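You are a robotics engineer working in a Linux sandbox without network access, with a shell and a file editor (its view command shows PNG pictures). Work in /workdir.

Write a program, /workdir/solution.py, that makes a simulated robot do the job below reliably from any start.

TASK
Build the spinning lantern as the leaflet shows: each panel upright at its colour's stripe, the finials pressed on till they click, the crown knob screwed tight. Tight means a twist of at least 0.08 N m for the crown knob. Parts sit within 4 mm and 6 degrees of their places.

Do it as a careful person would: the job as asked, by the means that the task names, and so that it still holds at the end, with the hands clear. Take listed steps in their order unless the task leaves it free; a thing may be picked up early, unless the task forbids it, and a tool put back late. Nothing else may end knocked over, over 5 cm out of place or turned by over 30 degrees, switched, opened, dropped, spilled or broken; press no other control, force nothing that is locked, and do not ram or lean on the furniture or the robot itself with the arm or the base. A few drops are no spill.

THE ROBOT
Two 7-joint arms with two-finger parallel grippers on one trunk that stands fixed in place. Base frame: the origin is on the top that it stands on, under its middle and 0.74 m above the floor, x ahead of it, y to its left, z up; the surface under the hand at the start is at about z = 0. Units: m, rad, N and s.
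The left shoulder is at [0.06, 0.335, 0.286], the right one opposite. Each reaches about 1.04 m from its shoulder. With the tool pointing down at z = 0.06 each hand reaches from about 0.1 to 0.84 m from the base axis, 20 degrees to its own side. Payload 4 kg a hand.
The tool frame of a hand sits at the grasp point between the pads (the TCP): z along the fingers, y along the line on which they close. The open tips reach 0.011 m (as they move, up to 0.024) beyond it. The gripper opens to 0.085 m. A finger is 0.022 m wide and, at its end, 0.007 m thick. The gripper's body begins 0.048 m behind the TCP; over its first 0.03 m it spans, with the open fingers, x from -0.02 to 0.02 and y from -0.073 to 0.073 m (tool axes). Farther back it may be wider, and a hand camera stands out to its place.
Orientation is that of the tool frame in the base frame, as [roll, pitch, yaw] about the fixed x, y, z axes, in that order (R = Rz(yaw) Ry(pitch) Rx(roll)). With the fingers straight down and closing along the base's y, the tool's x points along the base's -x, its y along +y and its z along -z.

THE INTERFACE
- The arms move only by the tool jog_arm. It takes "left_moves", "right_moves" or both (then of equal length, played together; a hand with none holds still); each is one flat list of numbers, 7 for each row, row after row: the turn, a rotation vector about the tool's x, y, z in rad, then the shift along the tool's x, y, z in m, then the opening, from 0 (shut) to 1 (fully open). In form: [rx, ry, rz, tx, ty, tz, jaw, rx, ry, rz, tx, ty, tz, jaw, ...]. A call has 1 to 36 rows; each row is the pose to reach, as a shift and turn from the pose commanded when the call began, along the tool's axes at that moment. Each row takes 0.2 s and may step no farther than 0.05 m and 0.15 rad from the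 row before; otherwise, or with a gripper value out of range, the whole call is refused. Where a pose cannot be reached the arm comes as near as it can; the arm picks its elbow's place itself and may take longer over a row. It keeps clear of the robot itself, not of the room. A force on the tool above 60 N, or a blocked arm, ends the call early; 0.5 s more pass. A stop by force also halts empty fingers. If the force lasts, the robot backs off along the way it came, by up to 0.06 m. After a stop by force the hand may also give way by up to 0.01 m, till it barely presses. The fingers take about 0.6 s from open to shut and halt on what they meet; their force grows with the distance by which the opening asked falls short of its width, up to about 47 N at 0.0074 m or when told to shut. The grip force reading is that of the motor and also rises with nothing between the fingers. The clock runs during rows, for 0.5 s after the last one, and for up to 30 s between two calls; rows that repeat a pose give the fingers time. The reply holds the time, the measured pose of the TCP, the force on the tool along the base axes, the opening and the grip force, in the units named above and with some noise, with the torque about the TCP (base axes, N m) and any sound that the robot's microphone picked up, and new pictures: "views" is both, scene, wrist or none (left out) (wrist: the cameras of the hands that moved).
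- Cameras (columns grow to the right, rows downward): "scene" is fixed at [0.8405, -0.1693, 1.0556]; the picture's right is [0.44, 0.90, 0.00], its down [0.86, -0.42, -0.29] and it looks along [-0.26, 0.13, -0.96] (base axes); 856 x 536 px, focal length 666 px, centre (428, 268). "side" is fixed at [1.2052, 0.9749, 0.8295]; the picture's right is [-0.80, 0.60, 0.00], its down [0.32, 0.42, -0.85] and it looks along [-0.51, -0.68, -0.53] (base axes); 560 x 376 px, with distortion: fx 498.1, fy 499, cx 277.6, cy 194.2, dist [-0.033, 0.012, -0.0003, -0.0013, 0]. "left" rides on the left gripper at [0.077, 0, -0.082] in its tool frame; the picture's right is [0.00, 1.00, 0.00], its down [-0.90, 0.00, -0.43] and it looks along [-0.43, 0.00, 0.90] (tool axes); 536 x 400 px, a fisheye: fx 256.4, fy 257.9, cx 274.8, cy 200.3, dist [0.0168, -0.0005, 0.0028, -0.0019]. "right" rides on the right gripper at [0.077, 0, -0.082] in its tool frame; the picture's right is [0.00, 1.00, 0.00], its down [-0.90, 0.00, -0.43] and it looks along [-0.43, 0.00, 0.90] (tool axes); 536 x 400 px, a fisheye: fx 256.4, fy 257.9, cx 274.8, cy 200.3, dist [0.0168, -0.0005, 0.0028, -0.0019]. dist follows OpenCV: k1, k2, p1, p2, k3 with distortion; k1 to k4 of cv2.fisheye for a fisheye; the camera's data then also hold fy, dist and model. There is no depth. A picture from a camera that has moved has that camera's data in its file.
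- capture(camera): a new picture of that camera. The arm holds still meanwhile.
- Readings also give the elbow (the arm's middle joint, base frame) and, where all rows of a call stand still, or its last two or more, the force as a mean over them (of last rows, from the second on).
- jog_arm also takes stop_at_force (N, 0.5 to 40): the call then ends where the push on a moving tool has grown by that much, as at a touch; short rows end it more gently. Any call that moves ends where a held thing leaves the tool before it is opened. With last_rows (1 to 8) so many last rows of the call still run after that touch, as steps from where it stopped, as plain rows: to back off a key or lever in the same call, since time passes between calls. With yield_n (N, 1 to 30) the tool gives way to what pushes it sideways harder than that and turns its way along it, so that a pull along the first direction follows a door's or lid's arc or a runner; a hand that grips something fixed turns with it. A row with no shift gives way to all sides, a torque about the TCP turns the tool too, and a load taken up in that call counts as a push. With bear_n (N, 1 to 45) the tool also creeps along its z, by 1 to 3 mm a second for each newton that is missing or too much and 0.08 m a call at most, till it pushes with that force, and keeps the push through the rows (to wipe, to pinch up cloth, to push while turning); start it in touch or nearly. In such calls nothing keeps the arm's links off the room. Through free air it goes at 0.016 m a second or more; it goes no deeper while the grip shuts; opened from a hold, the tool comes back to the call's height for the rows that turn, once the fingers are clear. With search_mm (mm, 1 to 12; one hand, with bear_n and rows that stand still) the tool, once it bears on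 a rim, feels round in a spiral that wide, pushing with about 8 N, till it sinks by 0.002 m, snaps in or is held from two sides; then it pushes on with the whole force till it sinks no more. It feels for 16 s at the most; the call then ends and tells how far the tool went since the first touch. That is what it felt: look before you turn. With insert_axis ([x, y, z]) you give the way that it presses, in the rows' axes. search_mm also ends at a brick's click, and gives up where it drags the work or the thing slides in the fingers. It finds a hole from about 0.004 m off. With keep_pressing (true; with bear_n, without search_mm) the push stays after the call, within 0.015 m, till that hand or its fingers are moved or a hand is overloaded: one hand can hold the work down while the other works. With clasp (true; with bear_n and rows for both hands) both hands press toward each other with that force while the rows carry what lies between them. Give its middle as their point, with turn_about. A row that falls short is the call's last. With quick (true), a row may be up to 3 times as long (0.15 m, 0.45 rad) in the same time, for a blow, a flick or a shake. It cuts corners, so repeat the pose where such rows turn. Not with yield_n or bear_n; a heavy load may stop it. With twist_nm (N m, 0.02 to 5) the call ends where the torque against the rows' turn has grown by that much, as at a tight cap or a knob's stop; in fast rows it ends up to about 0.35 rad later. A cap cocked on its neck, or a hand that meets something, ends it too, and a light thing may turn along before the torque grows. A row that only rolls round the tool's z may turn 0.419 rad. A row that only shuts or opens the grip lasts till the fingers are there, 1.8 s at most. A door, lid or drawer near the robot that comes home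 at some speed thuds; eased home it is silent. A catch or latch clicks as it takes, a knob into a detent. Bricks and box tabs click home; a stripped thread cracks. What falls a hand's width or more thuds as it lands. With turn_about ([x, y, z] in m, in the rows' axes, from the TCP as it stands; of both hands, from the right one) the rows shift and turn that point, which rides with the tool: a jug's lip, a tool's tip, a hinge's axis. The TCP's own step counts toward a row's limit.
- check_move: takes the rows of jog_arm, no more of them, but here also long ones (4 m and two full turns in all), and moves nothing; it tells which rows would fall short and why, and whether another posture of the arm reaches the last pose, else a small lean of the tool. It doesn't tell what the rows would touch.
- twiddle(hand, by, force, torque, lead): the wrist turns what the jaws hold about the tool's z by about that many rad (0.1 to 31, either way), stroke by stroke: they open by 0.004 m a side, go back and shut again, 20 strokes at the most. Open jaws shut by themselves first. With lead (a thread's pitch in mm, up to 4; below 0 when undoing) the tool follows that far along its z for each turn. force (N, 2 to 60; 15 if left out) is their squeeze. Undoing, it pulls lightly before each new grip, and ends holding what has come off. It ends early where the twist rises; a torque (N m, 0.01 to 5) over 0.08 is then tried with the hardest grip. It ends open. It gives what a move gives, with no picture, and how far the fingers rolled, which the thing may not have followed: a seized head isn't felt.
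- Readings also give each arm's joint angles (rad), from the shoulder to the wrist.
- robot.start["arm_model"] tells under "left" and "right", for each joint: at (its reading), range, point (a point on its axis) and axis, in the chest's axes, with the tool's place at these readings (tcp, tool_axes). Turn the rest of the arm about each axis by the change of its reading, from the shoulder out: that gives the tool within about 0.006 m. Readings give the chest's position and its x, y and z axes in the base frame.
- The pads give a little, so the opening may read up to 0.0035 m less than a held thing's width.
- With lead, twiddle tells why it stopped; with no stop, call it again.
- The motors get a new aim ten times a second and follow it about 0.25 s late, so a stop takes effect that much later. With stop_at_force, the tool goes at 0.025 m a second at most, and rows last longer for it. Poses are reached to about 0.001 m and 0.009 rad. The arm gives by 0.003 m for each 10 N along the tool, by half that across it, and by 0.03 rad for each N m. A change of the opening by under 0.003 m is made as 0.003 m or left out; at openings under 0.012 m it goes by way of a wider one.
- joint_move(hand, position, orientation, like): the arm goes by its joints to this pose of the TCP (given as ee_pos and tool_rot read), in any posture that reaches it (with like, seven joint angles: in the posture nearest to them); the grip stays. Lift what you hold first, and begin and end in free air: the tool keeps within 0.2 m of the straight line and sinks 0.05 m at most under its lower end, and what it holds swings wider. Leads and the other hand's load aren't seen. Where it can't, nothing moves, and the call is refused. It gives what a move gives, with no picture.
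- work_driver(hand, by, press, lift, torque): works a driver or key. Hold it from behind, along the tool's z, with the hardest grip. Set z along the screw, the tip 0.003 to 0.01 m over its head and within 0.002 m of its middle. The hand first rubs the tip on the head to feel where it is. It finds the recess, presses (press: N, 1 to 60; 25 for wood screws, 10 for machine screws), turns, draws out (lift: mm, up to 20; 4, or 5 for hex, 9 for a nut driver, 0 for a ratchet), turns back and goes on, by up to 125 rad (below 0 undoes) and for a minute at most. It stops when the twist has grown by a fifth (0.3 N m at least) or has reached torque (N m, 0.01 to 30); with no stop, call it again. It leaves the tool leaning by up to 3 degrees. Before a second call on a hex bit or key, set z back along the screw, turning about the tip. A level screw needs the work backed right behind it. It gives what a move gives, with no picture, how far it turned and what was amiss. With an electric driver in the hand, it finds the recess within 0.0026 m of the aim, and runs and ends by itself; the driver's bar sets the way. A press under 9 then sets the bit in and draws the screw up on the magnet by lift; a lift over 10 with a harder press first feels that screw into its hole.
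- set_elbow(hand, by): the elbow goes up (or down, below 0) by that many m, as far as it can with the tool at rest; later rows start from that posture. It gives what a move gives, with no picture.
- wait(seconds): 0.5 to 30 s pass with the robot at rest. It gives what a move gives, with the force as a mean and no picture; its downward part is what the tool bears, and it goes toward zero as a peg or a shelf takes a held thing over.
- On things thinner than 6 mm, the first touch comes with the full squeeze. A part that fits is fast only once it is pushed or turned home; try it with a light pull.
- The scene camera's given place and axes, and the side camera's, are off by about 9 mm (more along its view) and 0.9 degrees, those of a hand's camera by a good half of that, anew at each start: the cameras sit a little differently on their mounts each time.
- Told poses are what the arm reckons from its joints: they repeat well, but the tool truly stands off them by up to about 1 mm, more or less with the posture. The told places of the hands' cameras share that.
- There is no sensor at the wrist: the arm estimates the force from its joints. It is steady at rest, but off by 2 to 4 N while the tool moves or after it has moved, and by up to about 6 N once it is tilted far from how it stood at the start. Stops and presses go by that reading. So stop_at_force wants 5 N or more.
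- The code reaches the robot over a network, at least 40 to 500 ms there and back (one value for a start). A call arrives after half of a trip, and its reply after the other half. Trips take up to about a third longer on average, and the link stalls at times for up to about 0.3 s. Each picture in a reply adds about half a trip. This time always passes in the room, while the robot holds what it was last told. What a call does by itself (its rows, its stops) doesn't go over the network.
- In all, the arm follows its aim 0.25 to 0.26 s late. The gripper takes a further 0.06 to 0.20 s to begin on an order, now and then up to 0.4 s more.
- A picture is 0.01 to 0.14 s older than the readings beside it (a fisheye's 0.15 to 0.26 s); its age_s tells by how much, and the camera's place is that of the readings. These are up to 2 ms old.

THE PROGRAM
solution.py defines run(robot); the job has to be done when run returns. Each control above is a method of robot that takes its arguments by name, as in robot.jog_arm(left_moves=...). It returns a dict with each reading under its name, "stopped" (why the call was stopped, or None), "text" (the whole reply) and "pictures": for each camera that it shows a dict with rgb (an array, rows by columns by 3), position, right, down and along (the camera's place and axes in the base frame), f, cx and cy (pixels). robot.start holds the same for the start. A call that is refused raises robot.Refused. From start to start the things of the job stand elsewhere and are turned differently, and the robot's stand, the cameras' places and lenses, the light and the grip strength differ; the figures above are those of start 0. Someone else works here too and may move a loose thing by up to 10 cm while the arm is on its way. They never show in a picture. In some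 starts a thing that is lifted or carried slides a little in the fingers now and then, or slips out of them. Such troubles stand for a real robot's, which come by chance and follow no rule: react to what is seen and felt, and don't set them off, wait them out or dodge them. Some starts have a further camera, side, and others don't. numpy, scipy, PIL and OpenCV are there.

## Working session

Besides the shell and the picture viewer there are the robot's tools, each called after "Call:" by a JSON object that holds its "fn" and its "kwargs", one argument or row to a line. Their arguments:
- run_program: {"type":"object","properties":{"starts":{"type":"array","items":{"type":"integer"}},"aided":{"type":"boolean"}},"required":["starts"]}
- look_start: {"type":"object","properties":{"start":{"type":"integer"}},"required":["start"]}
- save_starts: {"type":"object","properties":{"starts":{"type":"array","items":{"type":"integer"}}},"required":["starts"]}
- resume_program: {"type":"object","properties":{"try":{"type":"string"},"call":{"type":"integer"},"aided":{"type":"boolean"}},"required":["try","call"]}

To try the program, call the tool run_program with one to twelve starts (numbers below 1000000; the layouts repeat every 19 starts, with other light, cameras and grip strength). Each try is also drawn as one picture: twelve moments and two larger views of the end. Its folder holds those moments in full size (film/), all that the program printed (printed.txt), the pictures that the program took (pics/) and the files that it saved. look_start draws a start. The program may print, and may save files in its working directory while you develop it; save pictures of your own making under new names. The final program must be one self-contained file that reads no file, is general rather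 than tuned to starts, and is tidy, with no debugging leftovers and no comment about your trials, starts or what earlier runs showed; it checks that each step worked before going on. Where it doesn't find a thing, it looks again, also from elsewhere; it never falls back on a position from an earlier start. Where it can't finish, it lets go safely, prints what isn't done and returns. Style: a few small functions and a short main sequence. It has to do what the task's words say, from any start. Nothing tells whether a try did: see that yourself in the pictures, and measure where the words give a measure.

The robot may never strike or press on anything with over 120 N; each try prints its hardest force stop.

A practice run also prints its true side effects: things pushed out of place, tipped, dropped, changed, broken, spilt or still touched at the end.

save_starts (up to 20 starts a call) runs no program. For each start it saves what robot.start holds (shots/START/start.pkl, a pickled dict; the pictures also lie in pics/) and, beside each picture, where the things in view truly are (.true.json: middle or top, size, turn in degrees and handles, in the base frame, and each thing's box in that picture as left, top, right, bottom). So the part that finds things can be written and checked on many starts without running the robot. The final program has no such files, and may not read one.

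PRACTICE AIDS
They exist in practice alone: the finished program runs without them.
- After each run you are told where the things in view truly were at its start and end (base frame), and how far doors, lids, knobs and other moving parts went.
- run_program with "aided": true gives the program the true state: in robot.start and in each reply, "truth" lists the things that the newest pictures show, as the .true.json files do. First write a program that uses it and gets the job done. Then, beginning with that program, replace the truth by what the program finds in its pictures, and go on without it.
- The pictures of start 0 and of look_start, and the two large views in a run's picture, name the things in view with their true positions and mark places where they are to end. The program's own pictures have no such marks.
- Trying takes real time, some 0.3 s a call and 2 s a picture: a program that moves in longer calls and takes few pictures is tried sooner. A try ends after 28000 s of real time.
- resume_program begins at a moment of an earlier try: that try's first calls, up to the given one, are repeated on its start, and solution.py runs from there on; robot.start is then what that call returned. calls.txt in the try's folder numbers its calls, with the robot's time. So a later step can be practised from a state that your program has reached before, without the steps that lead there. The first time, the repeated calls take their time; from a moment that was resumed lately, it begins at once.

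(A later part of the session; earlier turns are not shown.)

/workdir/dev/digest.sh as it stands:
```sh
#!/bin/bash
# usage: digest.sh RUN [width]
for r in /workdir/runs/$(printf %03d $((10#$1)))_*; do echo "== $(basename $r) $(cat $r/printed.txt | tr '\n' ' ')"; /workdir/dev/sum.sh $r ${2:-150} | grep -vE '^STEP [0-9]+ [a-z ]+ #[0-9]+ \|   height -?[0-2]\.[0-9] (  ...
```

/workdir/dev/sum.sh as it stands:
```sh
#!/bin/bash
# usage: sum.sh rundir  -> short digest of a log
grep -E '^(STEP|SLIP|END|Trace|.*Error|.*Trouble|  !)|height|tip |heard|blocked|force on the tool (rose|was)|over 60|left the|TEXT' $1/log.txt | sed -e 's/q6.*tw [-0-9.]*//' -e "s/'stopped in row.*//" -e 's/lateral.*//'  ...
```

```bash
cd /workdir; dev/digest.sh 29 130 | cut -c1-220 | sed -n '/029_start88/,$p' | head -50; awk '/^STEP 11/{f=1} f' runs/029_start83/log.txt | grep -v "  view" | cut -c1-200 | head -64
```

```text
== 029_start88 

STEP 18 crown knob #438
     ! not sighted
       l #477 play31  t 1121.8 p [0.5361 0.2223 0.0964] err [0.0 -0.0 0.0 | 0.0 -0.0 0.0] gap 0.0186 0.1 F [-0.3  1.   0.3]  stopped 
   SLIP crown knob [536.1 222.3 96.4 | -177.7 26.9 -0.5] |   height 0.1  roll 15.882 roll 12.392 roll 8.936 TIGHT
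   END wall 2723
== 029_start90 Not done: no yellow panel was found 

STEP 11 yellow panel #250
       r #259 play20  t 551.2 p [ 0.5752 -0.1725  0.1638] err [0.0 0.0 0.0 | -0.0 -0.0 -0.0] gap 0.0 23.8 F [-2.8 -0.7 -1.3]  stopped
   SLIP yellow panel [575.2 -172.5 163.8 | 179.2 8.0 -2.7]
     ! not sighted
     ! not sighted
     ! grab failed
     ! not sighted
   END wall 2532
== 029_start91 Not done: the crown knob is not tight 

STEP 3 drum #108 |   height 54.9 
     ! caught; now height 54.8 |   height -1.1 
STEP 12 red panel #287 |   height 6.0 
     ! caught; now height 3.5 |   height -0.4 
STEP 13 roof frame #323
       l #330 play7  t 739.0 p [0.5101 0.3644 0.0698] err [0.0 0.0 0.0 | -0.0 -0.0 -0.0] gap 0.018 0.1 F [ 0.2 -1.3 -0.1]  stopped in
     ! grab failed |   height -0.2  roll 12.566 | stopped: the grip shut on nothing
   END wall 2246
STEP 11 yellow panel call 259 cpu 62 wall 1058
PICK yellow panel right cost 1.06 grip [0.0 21.0 85.4 | -127.3 127.3 0.0] open 15 own 0.0 hold [0.0 21.0 85.4 | -127.3 127.3 0.0] at [587.7 -273.3 8.0 | -0.0 -2.0 -0.2] goal [584.2 39.6 25.8 | -0.1 0.
    r #260 play9  t 567.1 p [0.5765 0.026  0.191 ] err [-0.3 0.0 0.6 | -0.1 0.3 0.1] gap 0.015 0.0 F [-0.4  2.2  2. ] q6 1.5 q7 1.1 ey -0.15 sw -0.14 tw 1.1  
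    r #261 play8  t 569.6 p [ 0.5799 -0.0671  0.1911] err [0.2 0.9 0.4 | -0.0 0.1 0.3] gap 0.015 0.0 F [1.3 0.9 0.9] q6 1.4 q7 0.2 ey -0.20 sw 0.02 tw 0.2  
    r #262 play8  t 572.0 p [ 0.5819 -0.1592  0.1916] err [-0.2 -0.1 -0.0 | 0.3 -0.1 0.3] gap 0.015 0.0 F [-0.1  1.3  0.8] q6 1.2 q7 -0.6 ey -0.22 sw 0.18 tw -0.7  
    r #263 play11  t 575.0 p [ 0.585  -0.2521  0.1669] err [-0.2 -0.2 0.5 | 0.2 -0.2 0.1] gap 0.015 0.1 F [-0.8  1.3  0.2] q6 1.1 q7 -1.4 ey -0.21 sw 0.37 tw -1.7  
    r #264 ELBOW 0.37 -> 0.30 t 576.3 p [ 0.5852 -0.2521  0.1673] err [-0.2 -0.4 0.1 | 0.2 -0.2 0.1] gap 0.015 0.0 F [-0.2  1.7  0.9] q6 1.1 q7 -1.5 ey -0.23 sw 0.30 tw -1.7  
  fit sight yellow panel v70 sup 0.96/179 d [-1.5 0.5 0.0 | 0.7 0.7 -0.1] at [586.2 -272.8 8.0 | 0.7 -1.3 -0.2]
  fit both yellow panel v70 sup 0.85/536 d [-0.1 0.4 -0.0 | 0.2 -0.1 -0.0] at [587.6 -272.9 8.0 | 0.2 -2.0 -0.2]
    r #266 play2  t 578.0 p [ 0.5817 -0.2523  0.1573] err [0.1 0.7 0.5 | -0.1 -0.0 0.1] gap 0.015 0.0 F [-0.3 -0.5  0.6] q6 1.0 q7 -1.4 ey -0.23 sw 0.30 tw -1.7  
    r #267 ELBOW 0.30 -> 0.17 t 579.4 p [ 0.5818 -0.2525  0.1573] err [0.3 0.6 0.5 | -0.1 -0.0 0.1] gap 0.015 0.1 F [-0.9  1.4  0.9] q6 1.0 q7 -1.6 ey -0.26 sw 0.17 tw -1.7  
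    r #268 play13 {'stop_at_force': 8} t 582.8 p [ 0.5844 -0.2527  0.0933] err [0.5 0.3 0.2 | -0.1 -0.0 0.1] gap 0.015 0.1 F [0.2 0.4 3.5] q6 0.9 q7 -1.5 ey -0.25 sw 0.17 tw -1.7  
    r #269 play1  t 584.0 p [ 0.5845 -0.2525  0.0937] err [0.3 0.2 -0.2 | -0.1 -0.0 0.1] gap 0.0027 29.0 F [-0.1  0.5  3.6] q6 0.9 q7 -1.5 ey -0.25 sw 0.17 tw -1.7  
    r #270 play10  t 586.8 p [ 0.582  -0.2517  0.1578] err [-0.5 0.4 0.0 | -0.1 -0.0 0.1] gap 0.0 28.0 F [-0.2 -0.3 -1.5] q6 1.0 q7 -1.6 ey -0.25 sw 0.18 tw -1.7  
  ! grab failed
    r #271 play1  t 588.0 p [ 0.582  -0.2517  0.1577] err [-0.3 0.3 0.1 | -0.0 -0.0 0.0] gap 0.015 0.0 F [-0.3 -0.2 -1.4] q6 1.0 q7 -1.6 ey -0.25 sw 0.18 tw -1.7  
    r #272 play2  t 589.2 p [ 0.5822 -0.2529  0.1674] err [0.7 0.2 0.4 | 0.1 -0.0 0.1] gap 0.015 0.1 F [-1.  -0.8  1. ] q6 1.0 q7 -1.6 ey -0.26 sw 0.18 tw -1.7  
PICK yellow panel right cost 1.06 grip [0.0 21.0 85.4 | -127.3 127.3 0.0] open 15 own 0.0 hold [0.0 21.0 85.4 | -127.3 127.3 0.0] at [587.6 -272.9 8.0 | 0.2 -2.0 -0.2] goal [584.2 39.6 25.8 | -0.1 0.1
    r #273 play4  t 590.8 p [ 0.5846 -0.2521  0.1673] err [-0.1 0.1 0.2 | -0.1 0.0 0.1] gap 0.015 0.0 F [-0.9 -0.9  0.8] q6 1.0 q7 -1.6 ey -0.25 sw 0.18 tw -1.7  
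  fit sight yellow panel v71 sup 0.55/145 d [1.4 1.3 -0.0 | -0.1 -0.8 1.8] at [589.0 -271.6 8.1 | 0.0 -2.8 1.6]
  fit both yellow panel v71 sup 0.77/553 d [-1.0 0.1 0.0 | 0.0 0.5 -0.1] at [586.6 -272.8 8.0 | 0.2 -1.5 -0.3]
    r #275 play2  t 592.5 p [ 0.5832 -0.2516  0.158 ] err [-0.5 -0.4 -0.2 | 0.1 0.1 0.0] gap 0.015 0.2 F [-0.8 -1.3  2.2] q6 1.0 q7 -1.6 ey -0.25 sw 0.18 tw -1.7  
    r #276 play14 {'stop_at_force': 8} t 596.1 p [ 0.5843 -0.252   0.0929] err [-0.1 0.2 0.6 | 0.0 0.1 0.0] gap 0.015 0.1 F [-0.2 -1.   3.3] q6 0.9 q7 -1.5 ey -0.25 sw 0.18 tw -1.7  
    r #277 play1  t 597.5 p [ 0.5843 -0.2518  0.0934] err [-0.3 0.2 0.1 | 0.1 0.1 0.0] gap 0.0027 29.7 F [ 0.1 -1.1  3. ] q6 0.9 q7 -1.5 ey -0.25 sw 0.18 tw -1.7  
    r #278 play10  t 600.3 p [ 0.5832 -0.2523  0.1583] err [0.2 -0.4 -0.5 | 0.1 0.1 0.0] gap 0.0027 29.6 F [-0.3  0.4  0.5] q6 1.0 q7 -1.6 ey -0.25 sw 0.18 tw -1.7  
    r #279 play10  t 603.1 p [ 0.5745 -0.1564  0.1601] err [0.0 0.3 0.7 | -0.1 0.1 -0.3] gap 0.0027 29.5 F [ 0.2 -0.3  1.9] q6 1.1 q7 -0.8 ey -0.25 sw 0.00 tw -0.8  
    r #280 play11  t 606.1 p [ 0.5658 -0.0601  0.1743] err [-0.4 -0.3 0.3 | 0.1 -0.1 -0.1] gap 0.0027 29.3 F [1.9 0.8 0. ] q6 1.2 q7 0.0 ey -0.23 sw -0.19 tw 0.1  
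    r #281 play14  t 609.7 p [ 0.5619 -0.0129  0.2827] err [-0.8 0.0 0.1 | 0.1 -0.2 -0.1] gap 0.0027 29.5 F [-0.6 -3.   0.8] q6 1.6 q7 0.5 ey -0.22 sw -0.29 tw 0.6  
    r #282 ELBOW -0.29 -> -0.18 t 611.1 p [ 0.5622 -0.0122  0.2826] err [-0.1 0.0 0.2 | 0.0 -0.2 -0.1] gap 0.0027 29.3 F [ 0.  -0.5  1.7] q6 1.6 q7 0.5 ey -0.20 sw -0.18 tw 0.6  
    l #283 play14  t 615.0 p [0.502  0.2169 0.2688] err [-0.1 0.1 0.1 | 0.0 -0.1 0.1] gap 0.0292 0.2 F [0.2 0.2 0.3] q6 1.4 q7 1.1 ey 0.32 sw 0.10 tw -1.1  
    l #284 play10  t 617.8 p [0.4539 0.1584 0.2898] err [-0.7 0.4 -0.1 | 0.2 -0.2 -0.0] gap 0.0292 0.0 F [ 0.2  0.6 -0.3] q6 0.8 q7 1.7 ey 0.33 sw 0.05 tw -1.7  
  fit lantern plinth v72 sup 0.81/593 d [-0.1 -0.2 0.4 | -0.0 0.0 -0.0] at [533.5 60.9 0.1 | -0.0 -0.0 -23.0]
  fit lantern plinth v73 sup 0.79/589 d [0.7 0.3 -0.1 | 0.0 -0.0 0.1] at [534.2 60.9 -0.0 | -0.0 -0.0 -22.9]
  fit load yellow panel v72 sup 0.61/363 d [0.8 1.3 -3.6 | 0.9 -0.1 -0.1] at [569.1 6.3 193.6 | 0.6 1.5 157.0]
  fit load yellow panel v73 sup 0.61/363 d [0.8 1.3 -3.6 | 0.9 -0.1 -0.1] at [569.1 6.3 193.6 | 0.6 1.5 157.0]
   in hand change [-0.2 -0.7 3.3 | 0.1 -0.9 0.1] first 0.58
  fit host post v72 sup 0.89/88 d [-0.1 0.1 -0.0 | -0.1 0.0 0.5] at [562.6 -11.1 10.1 | -0.1 0.0 -22.5]
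  fit host post v73 sup 0.89/88 d [-0.1 0.1 -0.0 | -0.1 0.0 0.5] at [562.6 -11.1 10.1 | -0.1 0.0 -22.5]
  fit host post v72 sup 0.79/87 d [0.0 0.0 0.0 | -0.0 -0.1 -0.2] at [605.6 90.1 10.1 | -0.1 -0.1 -23.2]
  fit host post v73 sup 0.79/87 d [0.0 0.0 0.0 | -0.0 -0.1 -0.2] at [605.6 90.1 10.1 | -0.1 -0.1 -23.2]
   offsets [[0.1, 0.2, -0.0], [-0.1, 0.2, 0.0]]
    r #287 play8  t 625.0 p [0.5761 0.0196 0.2411] err [-0.2 -0.1 0.1 | 0.1 0.0 -0.0] gap 0.0027 29.9 F [-0.1  1.   1.4] q6 1.5 q7 0.5 ey -0.18 sw -0.18 tw 0.6  
    r #288 play36 {'stop_at_force': 8} t 626.4 p [0.5769 0.0201 0.2394] err [0.6 0.5 0.0 | 0.1 0.0 -0.0] gap 0.0027 30.2 F [0.6 1.7 1.7] q6 1.5 q7 0.5 ey -0.18 sw -0.18 tw 0.6 TOUCH row 3  {'stopped i
   height 124.7 lateral [0.5773 0.5008]
  fit lantern plinth v74 sup 0.67/771 d [0.1 0.6 -0.1 | 0.0 -0.0 0.1] at [533.8 61.4 0.0 | -0.0 -0.0 -22.9]
  fit lantern plinth v75 sup 0.79/589 d [0.1 -0.3 -0.1 | 0.0 0.0 -0.0] at [533.8 61.1 -0.1 | 0.0 -0.0 -22.9]
  fit load yellow panel v74 sup 0.59/293 d [-0.1 1.8 0.4 | 0.8 0.0 -0.1] at [583.9 38.3 151.2 | 0.3 1.1 157.0]
  fit load yellow panel v75 sup 0.59/293 d [-0.1 1.8 0.4 | 0.8 0.0 -0.1] at [583.9 38.3 151.2 | 0.3 1.1 157.0]
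   in hand change [-0.8 0.0 -0.7 | -0.0 -0.8 0.1] first 0.59
  ! caught; now height 125.4
    r #291 play4  t 632.6 p [0.5761 0.0198 0.2557] err [0.0 -0.2 -0.3 | 0.0 0.0 -0.0] gap 0.0027 29.4 F [-1.2 -0.4 -0.1] q6 1.5 q7 0.5 ey -0.18 sw -0.18 tw 0.6  
    r #292 play8  t 635.0 p [ 0.5626 -0.0113  0.2843] err [-0.1 -0.8 -0.4 | -0.1 -0.0 -0.0] gap 0.0027 29.6 F [-0.4  1.2 -0.1] q6 1.5 q7 0.5 ey -0.21 sw -0.17 tw 0.6  
    l #293 play4  t 636.9 p [0.454  0.1583 0.2896] err [-0.1 0.5 0.3 | 0.0 -0.2 -0.0] gap 0.0292 0.1 F [ 0.2  0.7 -0.4] q6 0.8 q7 1.7 ey 0.33 sw 0.05 tw -1.7  
  fit lantern plinth v76 sup 0.80/590 d [-0.3 -0.6 0.1 | 0.0 -0.0 -0.1] at [533.4 61.0 0.1 | -0.0 -0.0 -23.0]
  fit lantern plinth v77 sup 0.78/592 d [0.4 0.3 -0.1 | 0.0 0.0 0.1] at [533.8 61.1 -0.1 | 0.0 -0.0 -22.9]
  fit load yellow panel v76 sup 0.64/307 d [0.4 3.1 -0.6 | 0.5 -0.2 0.0] at [568.7 5.2 195.9 | 0.3 0.8 157.1]
  fit load yellow panel v77 sup 0.64/307 d [0.4 3.1 -0.6 | 0.5 -0.2 0.0] at [568.7 5.2 195.9 | 0.3 0.8 157.1]
   in hand change [-2.4 -0.2 0.4 | 0.2 -0.5 -0.0] first 0.61
  fit host post v76 sup 0.89/87 d [0.0 0.2 -0.0 | -0.0 -0.1 0.4] at [562.6 -11.0 10.1 | -0.1 -0.1 -22.6]
  fit host post v77 sup 0.89/87 d [0.0 0.2 -0.0 | -0.0 -0.1 0.4] at [562.6 -11.0 10.1 | -0.1 -0.1 -22.6]
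  fit host post v76 sup 0.83/87 d [0.1 0.0 0.0 | -0.0 -0.1 -0.2] at [605.6 90.1 10.1 | -0.1 -0.1 -23.2]
  fit host post v77 sup 0.83/87 d [0.1 0.0 0.0 | -0.0 -0.1 -0.2] at [605.6 90.1 10.1 | -0.1 -0.1 -23.2]
   offsets [[-0.1, 0.3, -0.0], [-0.2, 0.1, 0.0]]
    r #296 play8  t 644.3 p [0.5774 0.0229 0.2405] err [0.4 -0.0 0.5 | 0.1 0.1 0.0] gap 0.0027 29.4 F [-0.2 -0.3  0.7] q6 1.4 q7 0.5 ey -0.19 sw -0.18 tw 0.6  
```

```bash
cd /workdir; awk '/^STEP 18/{f=1} f' runs/029_start91/log.txt | grep -v "  view" | cut -c1-250 | tail -22; echo; awk '/^STEP 11/{f=1} f' runs/029_start90/log.txt | grep -v "^    [lr] #.*play[0-9]*  t.*tw [-0-9.]*  $" | cut -c1-230 | tr '\n' '~' | sed 's/~  view / v/g' | tr '~' '\n' | head -70
```

```text
  fit load crown knob v117 sup 0.62/59 d [-0.2 -0.5 -7.5 | 0.2 0.7 -0.0] at [539.8 35.2 185.9 | 0.5 0.8 -29.8]
   in hand change [-0.1 0.5 7.5 | 0.2 -0.7 0.0] first 0.12
  fit host roof frame v117 sup 0.45/608 d [0.4 -0.4 -0.1 | -0.6 0.2 -0.0] at [569.5 18.4 136.3 | -0.4 -0.8 165.0]
   offsets [[-0.4, 0.3, -0.1]]
    l #467 play7  t 1045.3 p [0.5705 0.0182 0.2165] err [1.4 0.0 -0.0 | 0.0 -0.2 -0.1] gap 0.0249 24.4 F [ 0.2 -0.2  0.3] q6 1.4 q7 0.1 ey 0.16 sw -0.12 tw 0.0  
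    l #468 play13 {'stop_at_force': 8} t 1048.9 p [0.57   0.0188 0.1962] err [0.6 -0.2 -0.0 | -0.3 -0.1 -0.2] gap 0.0255 25.5 F [ 0.4 -1.   1.4] q6 1.3 q7 0.1 ey 0.16 sw -0.11 tw 0.0 TOUCH row 13 {'stopped in row 13 (left hand)': "the force on the to
   height 0.1 lateral [0.2098 0.1381]
    l #469 twiddle t 1112.2 p [0.5685 0.0204 0.1996] err [0.0 0.0 0.0 | 0.0 0.0 0.0] gap 0.0195 43.4 F [-0.4 -0.9  1.1] q6 1.3 q7 -0.0 ey 0.18 sw 0.01 tw 0.0 the grip shut on nothing {'fingers rolled': 12.566, 'strokes': 5}
      TEXT fingers rolled: 12.566 | strokes: 5 | stopped: the grip shut on nothing [-0.01, -0.13, -0.01]
    l #470 play1  t 1113.6 p [0.5688 0.0216 0.1996] err [-0.3 -1.2 -0.0 | 0.0 0.0 0.0] gap 0.0369 0.1 F [-0.4 -0.8  0.6] q6 1.3 q7 -0.0 ey 0.19 sw 0.01 tw 0.0  
    l #471 play6  t 1115.6 p [0.5694 0.0211 0.2519] err [0.4 -1.1 0.3 | 0.0 0.0 0.0] gap 0.0369 0.0 F [1.7 1.  0.2] q6 1.4 q7 -0.0 ey 0.19 sw 0.02 tw 0.0  
  fit lantern plinth v118 sup 0.59/785 d [-0.6 -0.9 -0.4 | 0.0 -0.0 0.1] at [570.6 18.7 -0.3 | 0.0 0.0 165.1]
  fit placed crown knob v118 sup 0.39/58 d [-0.5 -0.4 -0.5 | 0.3 -0.4 -0.0] at [571.3 19.0 161.2 | 0.6 0.3 165.1]
    l #473 play5  t 1118.5 p [ 0.5436 -0.0224  0.2614] err [-0.0 -0.2 0.7 | -0.0 -0.0 0.0] gap 0.0369 0.1 F [ 0.5  0.3 -0.3] q6 1.5 q7 -0.1 ey 0.17 sw 0.02 tw 0.1  
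  fit lantern plinth v119 sup 0.60/793 d [0.3 0.3 0.4 | 0.0 0.0 -0.0] at [570.3 18.5 0.1 | 0.0 0.0 165.1]
  fit placed crown knob v119 sup 0.36/55 d [0.1 -0.0 -0.1 | -0.1 -0.0 -0.0] at [570.3 18.6 162.0 | 0.1 -0.2 165.1]
    l #475 play6  t 1121.6 p [0.5948 0.0645 0.2721] err [0.3 -1.0 -0.2 | -0.1 0.1 0.0] gap 0.0369 0.0 F [ 1.2 -0.3  1.5] q6 1.5 q7 0.1 ey 0.21 sw 0.02 tw -0.1  
  fit lantern plinth v120 sup 0.64/757 d [-0.6 -0.7 -0.4 | -0.0 0.0 0.1] at [571.1 19.0 -0.3 | 0.0 0.0 165.2]
  fit placed crown knob v120 sup 0.41/51 d [-0.5 -0.3 -0.3 | -0.1 -0.2 -0.0] at [571.7 19.3 161.3 | 0.3 -0.3 165.2]
    r #477 play11  t 1125.8 p [ 0.3391 -0.3603  0.3586] err [-0.9 0.3 1.4 | 0.1 0.2 -0.1] gap 0.012 0.1 F [-0.6 -0.8 -0.3] q6 1.4 q7 0.1 ey -0.33 sw -0.01 tw 0.1  
    l #478 play12  t 1129.2 p [0.3398 0.3596 0.3606] err [-0.2 0.4 -0.6 | 0.0 -0.1 0.2] gap 0.0369 0.1 F [ 0.5 -0.3  0.4] q6 1.5 q7 0.1 ey 0.34 sw 0.03 tw -0.1  
END wall 2246

STEP 11 yellow panel call 250 cpu 61 wall 1011
PICK yellow panel right cost 0.74 grip [-0.0 -18.1 87.0 | 122.0 122.0 -10.7] open 15 own 0.1 hold [-0.0 -18.1 87.0 | 122.0 122.0 -10.7] at [627.2 -319.3 8.0 | -0.2 -1.7 -1.1] goal [600.0 7.7 25.7 | -0.1 0.0 172.8] v70 right
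  fit sight yellow panel v70 sup 0.89/115 d [-1.1 0.7 0.1 | -0.1 -0.7 -0.4] at [626.1 -318.6 8.0 | -0.3 -2.4 -1.5]
  fit both yellow panel v70 sup 0.38/402 d [-0.5 0.2 0.0 | -0.0 -1.0 -0.5] at [626.7 -319.1 8.0 | -0.2 -2.7 -1.6]
    r #255 play13 {'stop_at_force': 8} t 542.8 p [ 0.6222 -0.3358  0.095 ] err [0.4 0.1 -0.1 | 0.1 0.2 -0.0] gap 0.0149 0.1 F [-1.4 -1.9 -0.4] q6 0.9 q7 1.4 ey -0.29 sw 0.08 tw 1.3  
    r #259 play20  t 551.2 p [ 0.5752 -0.1725  0.1638] err [0.0 0.0 0.0 | -0.0 -0.0 -0.0] gap 0.0 23.8 F [-2.8 -0.7 -1.3] q6 1.2 q7 0.0 ey -0.20 sw 0.26 tw -0.2 stopped in row 4 (right hand): the held thing left the tool; the comm
SLIP yellow panel [575.2 -172.5 163.8 | 179.2 8.0 -2.7] v71 right v72 right v73 right
   tumbled? yellow panel [643.5 -169.5 8.8 | 95.2 -47.0 97.0] 0.81 0.43/314
   tumbled? yellow panel [643.5 -169.5 8.9 | 95.3 -47.1 97.0] 0.77 0.43/314
   tumbled? yellow panel [643.5 -169.4 9.0 | 40.7 82.3 -40.5] 0.71 0.42/313
    r #268 ELBOW 0.30 -> 0.10 t 592.6 p [ 0.6396 -0.1204  0.2203] err [-0.4 0.4 -0.3 | -0.1 0.1 0.0] gap 0.0149 0.2 F [-0.3  0.1  0.2] q6 1.4 q7 -0.3 ey -0.21 sw 0.10 tw -0.4   v74 right v75 right v76 right v77 right
   review roof frame 0.78/142 [ 0.7562 -0.3944 -1.3361]
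   tumbled? yellow panel [643.5 -169.4 8.1 | 40.6 82.3 -40.9] 0.77 0.36/416
   tumbled? yellow panel [562.1 69.3 201.4 | -116.5 71.8 84.0] 0.68 0.39/94
   tumbled? yellow panel [643.5 -169.4 8.3 | 95.3 -47.0 96.7] 0.69 0.36/414 v78 left v79 left v80 left v81 left
   review roof frame 0.85/1041 [-1.1462  0.2145 -0.5206]
   review crown knob 0.80/130 [-0.1428 -0.3334 -0.6406]
   review finial 0.97/67 [-0.0412  0.1468 -0.1745]
   review finial 0.95/75 [-0.3119 -0.1155 -0.4939]
   review finial 0.97/71 [-0.2751 -0.0305 -0.376 ]
   review finial 0.83/63 [-2.6723 -2.8055 -0.1309]
   tumbled? yellow panel [515.8 -43.7 58.1 | -29.9 81.8 82.1] 0.69 0.92/12
found yellow panel [515.8 -43.7 58.1 | -29.9 81.8 82.1] 0
PICK yellow panel right cost 5.96 grip [-12.7 0.0 -8.1 | -31.3 31.3 -86.0] open 19 own 2.8 hold [0.0 0.0 -15.4 | 0.0 -0.0 -90.0] at [515.8 -43.7 58.1 | -29.9 81.8 82.1] goal False v82 right
  fit sight yellow panel v82 sup 0.06/114 d [-1.2 -0.8 -3.3 | -2.3 1.3 0.6] at [515.9 -47.3 58.0 | -32.0 81.5 84.3]
  ! not sighted v83 right v84 right v85 right
   review roof frame 0.80/474 [ 0.9193 -1.0331 -0.4399]
   tumbled? yellow panel [684.3 -114.2 18.0 | 30.5 -2.7 -76.6] 0.73 0.24/260
   tumbled? yellow panel [586.0 -84.4 163.3 | -84.0 11.2 -126.4] 0.76 0.43/193
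   tumbled? yellow panel [590.4 35.5 50.4 | 81.1 -52.7 -76.5] 0.67 0.37/39 v86 right v87 right v88 right v89 right
   review roof frame 0.77/142 [ 0.0637  0.6177 -0.3341]
   tumbled? yellow panel [643.5 -169.2 8.4 | 95.5 -47.0 96.4] 0.79 0.37/415
   tumbled? yellow panel [643.6 -169.2 8.4 | 95.5 -46.9 96.3] 0.71 0.37/415
   tumbled? yellow panel [529.5 55.3 197.9 | -69.6 88.4 72.0] 0.67 0.50/27 v90 left v91 left v92 left
    l #307 ELBOW -0.32 -> -0.18 t 755.8 p [0.6398 0.4399 0.2198] err [-0.2 0.1 0.2 | 0.3 0.0 -0.0] gap 0.029 0.0 F [ 0.6  1.5 -1.7] q6 1.4 q7 0.3 ey 0.35 sw -0.18 tw -0.2   v93 left
   review roof frame 0.85/1045 [-0.7615  0.6343 -0.6611]
   review crown knob 0.81/130 [ 0.1117  0.0611 -0.8566]
   review finial 0.98/67 [ 0.0885 -0.1208 -0.6112]
   review finial 0.91/75 [ 0.1542  0.0034 -0.8294]
   review finial 0.98/71 [ 0.1554 -0.0802 -0.7972]
   review finial 0.84/62 [ 0.0673  0.1955 -0.815 ]
   tumbled? yellow panel [532.5 29.3 117.8 | 99.0 -89.8 66.9] 0.68 0.21/49
   tumbled? yellow panel [628.1 35.4 178.3 | 131.5 -17.5 84.7] 0.59 0.63/74
   tumbled? yellow panel [591.6 44.4 120.6 | 21.7 -107.5 88.7] 0.65 0.51/79 v94 right v95 right v96 right v97 right
   review roof frame 0.77/143 [ 0.0146 -0.4724 -1.4369]
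   tumbled? yellow panel [643.7 -169.2 8.0 | 95.3 -46.6 96.4] 0.77 0.36/413
   tumbled? yellow panel [643.7 -169.2 8.1 | 95.3 -46.7 96.4] 0.70 0.36/413
   tumbled? yellow panel [534.0 56.4 197.4 | -71.4 94.3 85.0] 0.68 0.50/29 v98 left v99 left v100 left v101 left
   review roof frame 0.84/1045 [ 0.2042  0.2252 -0.5159]
   review crown knob 0.81/130 [ 0.2301 -0.0373 -0.4   ]
   review finial 0.97/67 [ 0.2397 -0.0177 -0.2251]
   review finial 0.95/75 [ 0.2799 -0.0693 -0.3669]
   review finial 0.95/70 [ 0.2376 -0.0445 -0.1914]
   review finial 0.80/63 [ 0.2699 -0.1699  0.2475]
   tumbled? yellow panel [499.3 10.9 107.1 | -115.8 51.0 -114.6] 0.68 0.28/101
   tumbled? yellow panel [725.1 -6.7 105.8 | -121.7 -69.3 98.7] 0.62 0.87/38
found yellow panel [725.1 -6.7 105.8 | -121.7 -69.3 98.7] 0
PICK yellow panel right cost 2.48 grip [-7.6 -33.7 22.5 | -31.3 86.0 31.3] open 43 own 2.1 hold [-0.0 -48.4 22.5 | -69.3 69.3 69.3] at [725.1 -6.7 105.8 | -121.7 -69.3 98.7] goal False v102 right
  fit sight yellow panel v102 sup 0.02/142 d [-0.8 0.6 0.8 | -0.3 -0.2 -0.1] at [724.7 -7.9 105.8 | -121.6 -69.8 98.8]
  ! not sighted v103 right v104 right v105 right
   review roof frame 0.79/569 [-0.7244  0.9899 -1.8776]
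   review crown knob 0.70/76 [ 0.224  -1.0048 -1.376 ]
   review finial 0.83/49 [-0.1525 -0.8789 -1.3861]
   review finial 0.78/46 [ 0.0226 -1.0206 -1.3004]
   tumbled? yellow panel [648.0 -164.5 16.9 | 75.2 19.2 65.3] 0.78 0.28/395
   tumbled? yellow panel [707.8 -152.5 81.7 | -78.3 -130.6 41.9] 0.60 0.26/359
   tumbled? yellow panel [703.3 111.9 157.0 | -122.2 -7.2 122.0] 0.56 0.28/491 v106 right v107 right v108 right v109 right
   review roof frame 0.77/146 [ 1.3391 -0.9415 -1.3715]
   tumbled? yellow panel [643.5 -169.2 9.0 | 95.4 -47.0 96.7] 0.78 0.37/416
   tumbled? yellow panel [643.5 -169.2 9.0 | 95.4 -47.0 96.7] 0.72 0.37/416
```

```bash
cd /workdir; cat src/c_vision.py src/c_zfind.py
```

```text
# ---------------------------------------------------------------- pictures

GAMMA = 2.2
BLUR = 0.15  # pixels by which all edges of a picture may seem to lie farther in or out


def tint_score(tint, rgb):
    """How much of a tint the colours have; it steps down across an outline of that tint."""
    r, g, b = np.moveaxis(rgb + 12.0, -1, 0)
    if tint == "red":
        return (r - g) / (r + g)
    if tint == "green":
        return (2 * g - r - b) / (2 * g + r + b) * 1.5
    if tint == "blue":
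        return (2 * b - r - g) / (2 * b + r + g)
    if tint == "yellow":
        return (np.minimum(r, g) - b) / 255
    if tint == "gold":
        return (np.minimum(r, g) - b) / (np.minimum(r, g) + b)
    if tint == "white":
        least = np.minimum(np.minimum(r, g), b)
        return 0.6 * least / np.maximum(np.maximum(r, g), b) + 0.3 * np.log(least / 255)
    if tint == "grey":
        return np.minimum(np.minimum(r, g), b) / np.maximum(np.maximum(r, g), b)
    return np.log((r + g + b) / 765) / (2 if tint == "bright" else -2)


class View:
    """A picture with its camera's pose and lens."""

    def __init__(self, picture, pose):
        self.rgb, self.pose = picture["rgb"].astype(np.float32), pose
        self.focal = np.array([picture["f"], picture.get("fy", picture["f"])])
        self.centre = np.array([picture["cx"], picture["cy"]])
        self.fisheye = picture["dist"] if picture.get("model") == "fisheye" else None
        self.hands, self.blockers, self.likeness = [], [], {}

    def behind(self, things):
        """The view, with the hands and these things marked as hiding what is behind them."""
        self.blockers = self.hands + [(thing.part.solids, thing.pose) for thing in things]
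        return self

    def project(self, points):
        local = (points - self.pose[:3, 3]) @ self.pose[:3, :3]
        if self.fisheye is None:
            return local[..., :2] / local[..., 2:] * self.focal + self.centre
        off = np.hypot(local[..., 0], local[..., 1]) + 1e-12
        angle = np.arctan2(off, local[..., 2]).clip(0, 1.45)
        bent = angle * np.polyval(np.r_[self.fisheye[::-1], 1], angle ** 2)
        return local[..., :2] * (bent / off)[..., None] * self.focal + self.centre

    def shows(self, pixels, margin=3):
        height, width = self.rgb.shape[:2]
        inside = np.all((pixels > margin) & (pixels < [width - margin, height - margin]), axis=-1)
        if self.fisheye is not None:
            inside &= np.linalg.norm(pixels - self.centre, axis=-1) < 0.49 * width - margin
        return inside

    def colours(self, pixels):
        pixels = pixels.astype(np.float32)
        return cv2.remap(self.rgb, pixels[..., 0], pixels[..., 1], cv2.INTER_CUBIC, borderMode=cv2.BORDER_REPLICATE).clip(0, 255)


def outline(view, solids, pose):
    """The visible outline of a part: points in its own frame, their tints and their normals in the picture."""
    eye = apply(inv(pose), view.pose[:3, 3])
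    pixel = 1 / view.focal[0]
    rims = [(solid, *solid.rim(eye, 2.5 * pixel)) for solid in solids if solid.tint]
    owner = np.concatenate([[solids.index(solid)] * len(points) for solid, points, _ in rims])
    points, out = (np.vstack([rim[k] for rim in rims]) for k in (1, 2))
    palette = np.array([solid.tint or "" for solid in solids])
    tints = palette[owner]
    rays, depth = unit(points - eye), np.linalg.norm(points - eye, axis=1)
    outer = rays + 2 * pixel * out
    others = owner != np.arange(len(solids))[:, None]
    hidden = np.array([solid.entry(eye, rays) for solid in solids]) < depth - 0.4 * MM
    beside = np.where(others, [solid.entry(eye, outer) - 1e-7 * k for k, solid in enumerate(solids)], np.inf)
    crowded = (beside < depth - 2 * MM) & [solid.distance(points) > 0.2 * MM for solid in solids]
    alike = np.isfinite(beside.min(0)) & (palette[beside.argmin(0)] == tints)
    keep = ~(np.any(others & (hidden | crowded), axis=0) | alike)
    for blockers, where in view.blockers:
        local = inv(where) @ pose
        for solid in blockers:
            for probe in (rays - 2 * pixel * out, outer):
                keep &= solid.entry(apply(local, eye), probe @ local[:3, :3].T) > depth + 2 * MM
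    pixels = view.project(apply(pose, points))
    ahead = view.project(apply(pose, points + 0.1 * MM * np.cross(rays, out))) - pixels
    normals = unit(ahead[:, ::-1] * [1, -1])
    normals *= np.sign(np.sum(normals * (view.project(apply(pose, points + 0.1 * MM * out)) - pixels), 1))[:, None]
    keep &= view.shows(pixels)
    return points[keep], tints[keep], pixels[keep], normals[keep]


def find_edges(view, tints, pixels, normals, reach):
    """For each outline pixel, the offset along its normal to the best edge of its tint, and that edge's weight."""
    offsets = np.arange(-reach - 2.5, reach + 2.75, 0.5)
    line = pixels[:, None] + offsets[:, None] * normals[:, None]
    sideways = normals[:, None, ::-1] * [1, -1]
    colours = sum(view.colours(line + k * sideways) for k in (-1, 0, 1)) / 3
    scores = np.zeros(colours.shape[:2])
    for tint in set(tints):
        scores[tints == tint] = tint_score(tint, colours[tints == tint])
    contrast = scores[:, :-6] - scores[:, 6:]
    contrast[tints == "steel"] = np.abs(contrast[tints == "steel"])
    light = 255 * (colours / 255) ** GAMMA
    step = unit(light[:, :-6] - light[:, 6:])[:, 2:-2]
    rise = light[:, 2:-4] - light[:, 4:-2]
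    before, slope, after = (np.sum(rise[:, 2 + k:rise.shape[1] - 2 + k] * step, -1) for k in (-1, 0, 1))
    sharp = np.linalg.norm(colours[:, 4:-6] - colours[:, 6:-4], axis=-1)
    peak = (slope >= before) & (slope >= after) & (slope > 0)
    weight = np.clip(contrast[:, 2:-2] / 0.12, 0, 1) * np.clip(sharp / 8, 0, 1) * peak
    merit = weight * np.sqrt(np.clip(contrast[:, 2:-2], 0, 0.4)) / (1 + (offsets[5:-5] / reach) ** 2)
    best = np.arange(len(pixels)), merit.argmax(1)
    fine = 0.25 * (after - before)[best] / np.maximum((2 * slope - before - after)[best], 1e-6)
    return offsets[5:-5][best[1]] + fine.clip(-0.25, 0.25), weight[best]


class Fit:
    """A fitted pose, and the share of the outline that the pictures bear out."""

    def __init__(self, pose, support, count):
        self.pose, self.support, self.count = pose, support, count

    def merit(self):
        """The support, less what a short outline may get by chance."""
        return self.support - 1.2 / np.sqrt(self.count + 1)


def settle(views, solids, arrange, freedoms, reaches):
    """Finds the x, kept near 0, for which the outline at the pose arrange(x) lies on the pictures' edges."""
    x = np.zeros(freedoms)
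    for reach in reaches:
        found = []
        for view in views:
            points, tints, pixels, normals = outline(view, solids, arrange(x))
            if len(points):
                offsets, weights = find_edges(view, tints, pixels, normals, reach)
                found.append((view, points, normals, pixels + offsets[:, None] * normals, weights))
        if not found:
            return Fit(arrange(x), 0.0, 0)

        def misfit(pose):
            return np.concatenate([np.sum((v.project(apply(pose, p)) - goal) * n, 1) for v, p, n, goal, _ in found])

        weights = np.concatenate([f[4] for f in found])
        errors = misfit(arrange(x))
        slopes = np.array([misfit(arrange(x + 0.01 * axis)) - errors for axis in np.eye(freedoms)]).T / 0.01
        slopes, step = np.c_[slopes, np.full(len(errors), BLUR)], np.zeros(freedoms + 1)
        for scale in np.geomspace(reach, max(0.15 * reach, 0.4), 6):
            trust = weights / (1 + ((errors + slopes @ step) / scale) ** 2) ** 2 / max(1, 0.25 * reach) ** 2
            step = -np.linalg.solve(slopes.T * trust @ slopes + np.eye(freedoms + 1), slopes.T @ (trust * errors) + np.r_[x, 0])
        x += step[:-1]
    return Fit(arrange(x), float(np.mean(weights / (1 + misfit(arrange(x)) ** 4))), len(weights))


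def fit(views, solids, start, slack, reaches=(8, 5, 3, 2, 2), frame=None):
    """Fits a part's pose. slack tells how free it is along (mm) and about (degrees) the axes of frame, by default its own."""
    frame = start if frame is None else frame
    scale, local = np.asarray(slack) * np.repeat([MM, DEG], 3), inv(frame) @ start
    return settle(views, solids, lambda x: frame @ from_six(x * scale) @ local, 6, reaches)


def fit_camera(views, plinth):
    """Fits the plinth together with the camera's seat on the hand that took the views; gives both."""
    scale = np.r_[4 * MM, 4 * MM, 6 * MM, 0.6 * DEG, 0.6 * DEG, 0.6 * DEG, 10 * MM, 10 * MM, 5 * DEG]

    def arrange(x):
        x = x * scale
        for view in views:
            view.pose = view.tool @ MOUNT @ from_six(x[:6])
        return plinth @ shift(*x[6:8]) @ turn(z=x[8])

    return settle(views, PLINTH.solids, arrange, 9, (14, 12, 8, 6, 4, 3, 2, 2)), inv(views[0].tool) @ views[0].pose


# ---------------------------------------------------------------- searching

TABLE = np.array([[0.36, -0.56], [0.76, 0.64]])
CELL = 2 * MM
LIKENESS = {"red": (0.2, 0.4), "green": (0.2, 0.35), "blue": (0.1, 0.3), "yellow": (0.17, 0.32), "gold": (0.2, 0.4),
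            "white": (0.25, 0.45), "steel": (0.65, 0.85), "dark": (0.3, 0.55)}


class Thing:
    """A part, where it is, and the views that showed it there."""

    def __init__(self, part, pose, views=()):
        self.part, self.pose, self.views = part, pose, list(views)

    @property
    def middle(self):
        return apply(self.pose, (0, 0, 0.45 * self.part.size[2]))

    @property
    def skin(self):
        return apply(self.pose, self.part.skin)

    def covers(self, point):
        return self.part.bulk.distance(apply(inv(self.pose), point)) < 5 * MM

    def contains(self, point):
        return any(solid.distance(apply(inv(self.pose), point)) < 0 for solid in self.part.solids)


def around(point, radius):
    return np.asarray(point[:2]) + [[-radius], [radius]]


def likeness(view, tint):
    """How like the tint each pixel looks."""
    if tint not in view.likeness:
        view.likeness[tint] = np.interp(tint_score(tint.replace("steel", "grey"), view.rgb), LIKENESS[tint], (0, 1)).astype(np.float32)
    return view.likeness[tint]


def stray_likeness(view, part, known):
    """How like the part's main tint each pixel looks, less the known things of that tint, and with a panel's picture filled in."""
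    image = likeness(view, part.tint).copy()
    for points in (apply(thing.pose, solid.points) for thing in known for solid in thing.part.solids if solid.tint == part.tint):
        hull = cv2.convexHull(view.project(points).round().astype(np.int32))
        cv2.polylines(cv2.fillConvexPoly(image, hull, 0), [hull], True, 0, 3)
    if part.flat:
        score, image = tint_score(part.tint, view.rgb) * (image > 0), 0.5 * image
        for share, value in ((0.6, 0.8), (0.85, 0.9), (1.15, 1)):
            vivid = cv2.erode((score > share * LIKENESS[part.tint][1]).astype(np.uint8), None)
            for blob in map(cv2.convexHull, cv2.findContours(vivid, cv2.RETR_EXTERNAL, cv2.CHAIN_APPROX_SIMPLE)[0]):
                if cv2.contourArea(blob) < (0.6 * view.focal[0]) ** 2:
                    cv2.fillConvexPoly(image, blob, value)
    return image


def level_map(views, images, points):
    """The views' images at a level grid of points, as a mean over the views that show it."""
    total, weight = 0.0, 1e-6
    for view, image in zip(views, images):
        coarse = cv2.resize(points, None, fx=0.25, fy=0.25, interpolation=cv2.INTER_AREA)
        pixels = view.project(coarse)
        trust = view.shows(pixels) / np.sum((coarse - view.pose[:3, 3]) ** 2, axis=-1)
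        fine = cv2.resize(np.dstack([pixels, trust]).astype(np.float32), points.shape[1::-1])
        total = total + fine[..., 2] * cv2.remap(image, fine[..., 0], fine[..., 1], cv2.INTER_LINEAR)
        weight = weight + fine[..., 2]
    return total / weight


def level_grid(zone, height):
    rows, columns = 4 * np.ceil((zone[1] - zone[0]) / (4 * CELL)).astype(int)
    return np.dstack([*np.mgrid[:rows, :columns] * CELL + zone[0][:, None, None], np.full((rows, columns), height)])


def stencil(part, height, tint, yaw):
    """The part's cross-section in that tint, less a band round it; it sums to zero."""
    half = int(np.hypot(*part.size[:2]) / 2 / CELL) + 6
    x, y = np.mgrid[-half:half + 1, -half:half + 1] * CELL
    points = apply(turn(z=-yaw), np.dstack([x, y, np.full_like(x, height)]))
    inside = np.any([solid.distance(points) < CELL / 3 for solid in part.solids if solid.tint == tint], axis=0)
    near, far = (cv2.dilate(inside.astype(np.uint8), cv2.getStructuringElement(cv2.MORPH_ELLIPSE, (size, size))) for size in (3, 9))
    return (inside / inside.sum() - (far - near) / np.sum(far - near)).astype(np.float32)


def likely_places(views, part, zone, count):
    """Rough upright poses where the pictures look most like the part, best first."""
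    x, y, _ = level_grid(zone, 0.0).transpose(2, 0, 1)
    maps = {(height, tint): level_map(views, [likeness(view, tint) for view in views], level_grid(zone, part.level + height))
            for height in part.slices for tint in {solid.tint for solid in part.solids if solid.tint in LIKENESS and solid.spans(height)}}
    yaws = np.arange(0, part.period or 1e-3, (10 if part is PLINTH else 5) * DEG)
    scores = np.array([np.mean([cv2.filter2D(likeness, -1, stencil(part, *key, yaw), borderType=cv2.BORDER_REPLICATE)
                                for key, likeness in maps.items()], axis=0) for yaw in yaws])
    best, places = scores.max(0), []
    while len(places) < count and best.max() > 0.05:
        cell = np.unravel_index(best.argmax(), best.shape)
        places.append(shift(x[cell], y[cell], part.level) @ turn(z=yaws[scores[:, cell[0], cell[1]].argmax()]))
        best[np.hypot(x - x[cell], y - y[cell]) < 0.7 * part.size[:2].max()] = 0
    return places


def is_lying(pose):
    return tilt_of(pose) > 1


def is_tumbled(part, pose):
    """Tells whether a part is neither in its rack nor, if it has none, nearly level on the table or a board."""
    if part.racked:
        return tilt_of(pose) > 8 * DEG or abs(pose[2, 3] - part.level) > 3 * MM
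    return apply(pose, part.bulk.points)[:, 2].min() > 14 * MM or 25 * DEG < tilt_of(pose) < 80 * DEG


def refit(views, part, pose, reaches=(8, 5, 3, 2, 2), rise=4, twist=20):
    """Fits a part that rests on something, in the nearest views that show it."""
    middle = Thing(part, pose).middle
    views = sorted((view for view in views if view.shows(view.project(middle))), key=lambda view: np.linalg.norm(view.pose[:3, 3] - middle))
    if is_tumbled(part, pose):
        return fit(views[:4], part.solids, pose, (4, 4, rise, rise, rise, 5), reaches, shift(*middle))
    lean = 0.5 if is_lying(pose) else part.lean
    return fit(views[:4], part.solids + part.cover, pose, (6, 6, 0.05 if part.racked else rise, lean, lean, twist), reaches, shift(*middle))


def fit_at(views, part, place):
    """The best fit at a rough place; the small round parts may have toppled."""
    starts = [place]
    if part in (FINIAL, KNOB):
        starts += [place @ shift(z=part.width / 2) @ turn(z=way * DEG) @ turn(y=np.pi / 2) @ shift(z=-part.slices[0]) for way in range(0, 360, 45)]
    if part is POST:
        starts = [place @ turn(z=yaw * DEG) for yaw in (0, 30, 60)]
    if part.flat:
        starts = [place @ shift(x=aside * MM) @ turn(z=yaw * DEG) for aside in (-5, 0, 5) for yaw in (-12, 0, 12)]
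    best = max((refit(views, part, start, (9, 6, 4, 3)) for start in starts), key=lambda found: found.support)
    return refit(views, part, best.pose, (4, 3, 2, 2))


def search(views, part, zone, known, count):
    """Up to count things of a kind, none of them where a known thing is."""
    places = [place for place in likely_places(views, part, zone, count + 20) if not any(thing.covers(Thing(part, place).middle) for thing in known)]
    things = []
    for found in sorted((fit_at(views, part, place) for place in places[:count + 4]), key=lambda found: -found.support):
        thing = Thing(part, found.pose, views)
        thing.support = found.support  #DBG
        if found.support > 0.52 and found.count > 25 and not any(other.covers(point) for other in known + things for point in [thing.middle] + [thing.pose[:3, 3]] * part.racked):
            things.append(thing)
    return things[:count]


def swarm(volume, inside, outside, random):
    """The pose that puts the inside points where the volume is full and the outside ones where it is empty, by breeding the best guesses.

    Gives that pose, from the volume's corner, and how well it does so."""
    probes = np.vstack([inside, outside])
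    weights = np.r_[np.full(len(inside), 1 / len(inside)), np.full(len(outside), -0.7 / len(outside))]
    odds = volume.ravel().astype(float) ** 4 + 1e-12
    middles = np.transpose(np.unravel_index(random.choice(odds.size, 4000, p=odds / odds.sum()), volume.shape)).astype(float)
    turns, volume = Rotation.from_quat(random.normal(size=(4000, 4))), np.pad(volume, 1)
    for spread in np.geomspace(1, 0.04, 28):
        spots = (probes @ turns.as_matrix().transpose(0, 2, 1) / CELL + middles[:, None] + 1.5).astype(int).clip(0, np.array(volume.shape) - 1)
        scores = volume[spots[..., 0], spots[..., 1], spots[..., 2]] @ weights
        best = np.argsort(-scores)[:150].repeat(10)
        noise = spread * random.normal(size=(len(best), 6)) * (np.arange(len(best)) % 10 > 0)[:, None]
        middles, turns = middles[best] + noise[:, :3] * (0.1 * np.ptp(inside, axis=0).max() / CELL), Rotation.from_rotvec(0.3 * noise[:, 3:]) * turns[best]
    return shift(*middles[0] * CELL) @ turn(*turns[0].as_rotvec()), scores.max()


def waviness(view, part, pose):
    """How much a view shows of the wavy line along a panel's foot, as a dip between two stretches of the panel's colour."""
    band = np.array([[(0, side * y, z) for z in range(9, 23)] for side in (1, -1) for y in range(12, 32)]) * MM
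    pixels = view.project(apply(pose, band))
    scores = tint_score(part.tint, view.colours(pixels))
    field = np.minimum(scores[:, :3].max(1), scores[:, -3:].max(1))
    return np.mean((field - scores[:, 2:-2].min(1)).clip(0, 0.15) * (field > LIKENESS[part.tint][0]) * view.shows(pixels).all(1))


def right_way_up(views, part, pose):
    """Of the two poses that fit a panel's field, the one with the wavy line at the foot."""
    if not part.flat:
        return pose
    return max(pose, pose @ shift(z=106 * MM) @ turn(x=np.pi), key=lambda pose: sum(waviness(view, part, pose) for view in views))


def search_tumbled(views, part, zone, known, count):
    """Up to count things of a kind that lie or lean anyhow, none of them in a known thing."""
    body, random = [solid for solid in part.solids if solid.tint == part.tint], np.random.default_rng(0)
    points = skin(body, part.size.max() / 30)
    middle, size = (points.min(0) + points.max(0)) / 2, np.ptp(points, axis=0)
    grown = middle + (points - middle) * (1 + 12 * MM / size * (size > 5 * MM))
    grown = grown[np.min([solid.distance(grown) for solid in body], axis=0) > 3 * MM]
    inside, outside = (random.permutation(points)[:130] - middle for points in (points, grown))
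    images = [stray_likeness(view, part, known) for view in views]
    volume = np.dstack([level_map(views, images, level_grid(zone, height)) for height in np.arange(0, 0.21, CELL)]) ** 2
    views, things = [view.behind(known) for view in views], []
    for _ in range(3):
        local, score = swarm(volume, inside, outside, random)
        found = Fit(shift(*zone[0]) @ local @ shift(*-middle), 0, 0)
        for _ in range(3):
            rough = found.pose @ shift(*middle)
            starts = [shift(z=random.normal() * 0.1 * size.max()) @ rough @ turn(*random.normal(size=3) * 0.2) @ turn(x=way * np.pi / 2) for way in range(24)]
            fits = [fit(views, part.solids, start @ shift(*-middle), (8,) * 6, (13, 9, 6, 4, 3), rough) for start in starts]
            found = max(fits + [found], key=Fit.merit)
        found = fit(views, part.solids, right_way_up(views, part, found.pose), (3,) * 6, (4, 3, 2, 2), rough)
        log('   tumbled?', part.name, s6(found.pose), '%.2f %.2f/%d' % (score, found.support, found.count))  #DBG
        thing = Thing(part, found.pose, views)
        if score > 0.2 and found.merit() > 0.55 and thing.skin[:, 2].min() > -5 * MM and not any(other.contains(thing.middle) for other in known + things):
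            things.append(thing)
        if len(things) == count:
            break
        spots = (apply(local, points - middle) / CELL).round().astype(int)
        volume[tuple(slice(max(0, low - 2), high + 3) for low, high in zip(spots.min(0), spots.max(0)))] = 0
    return things
```

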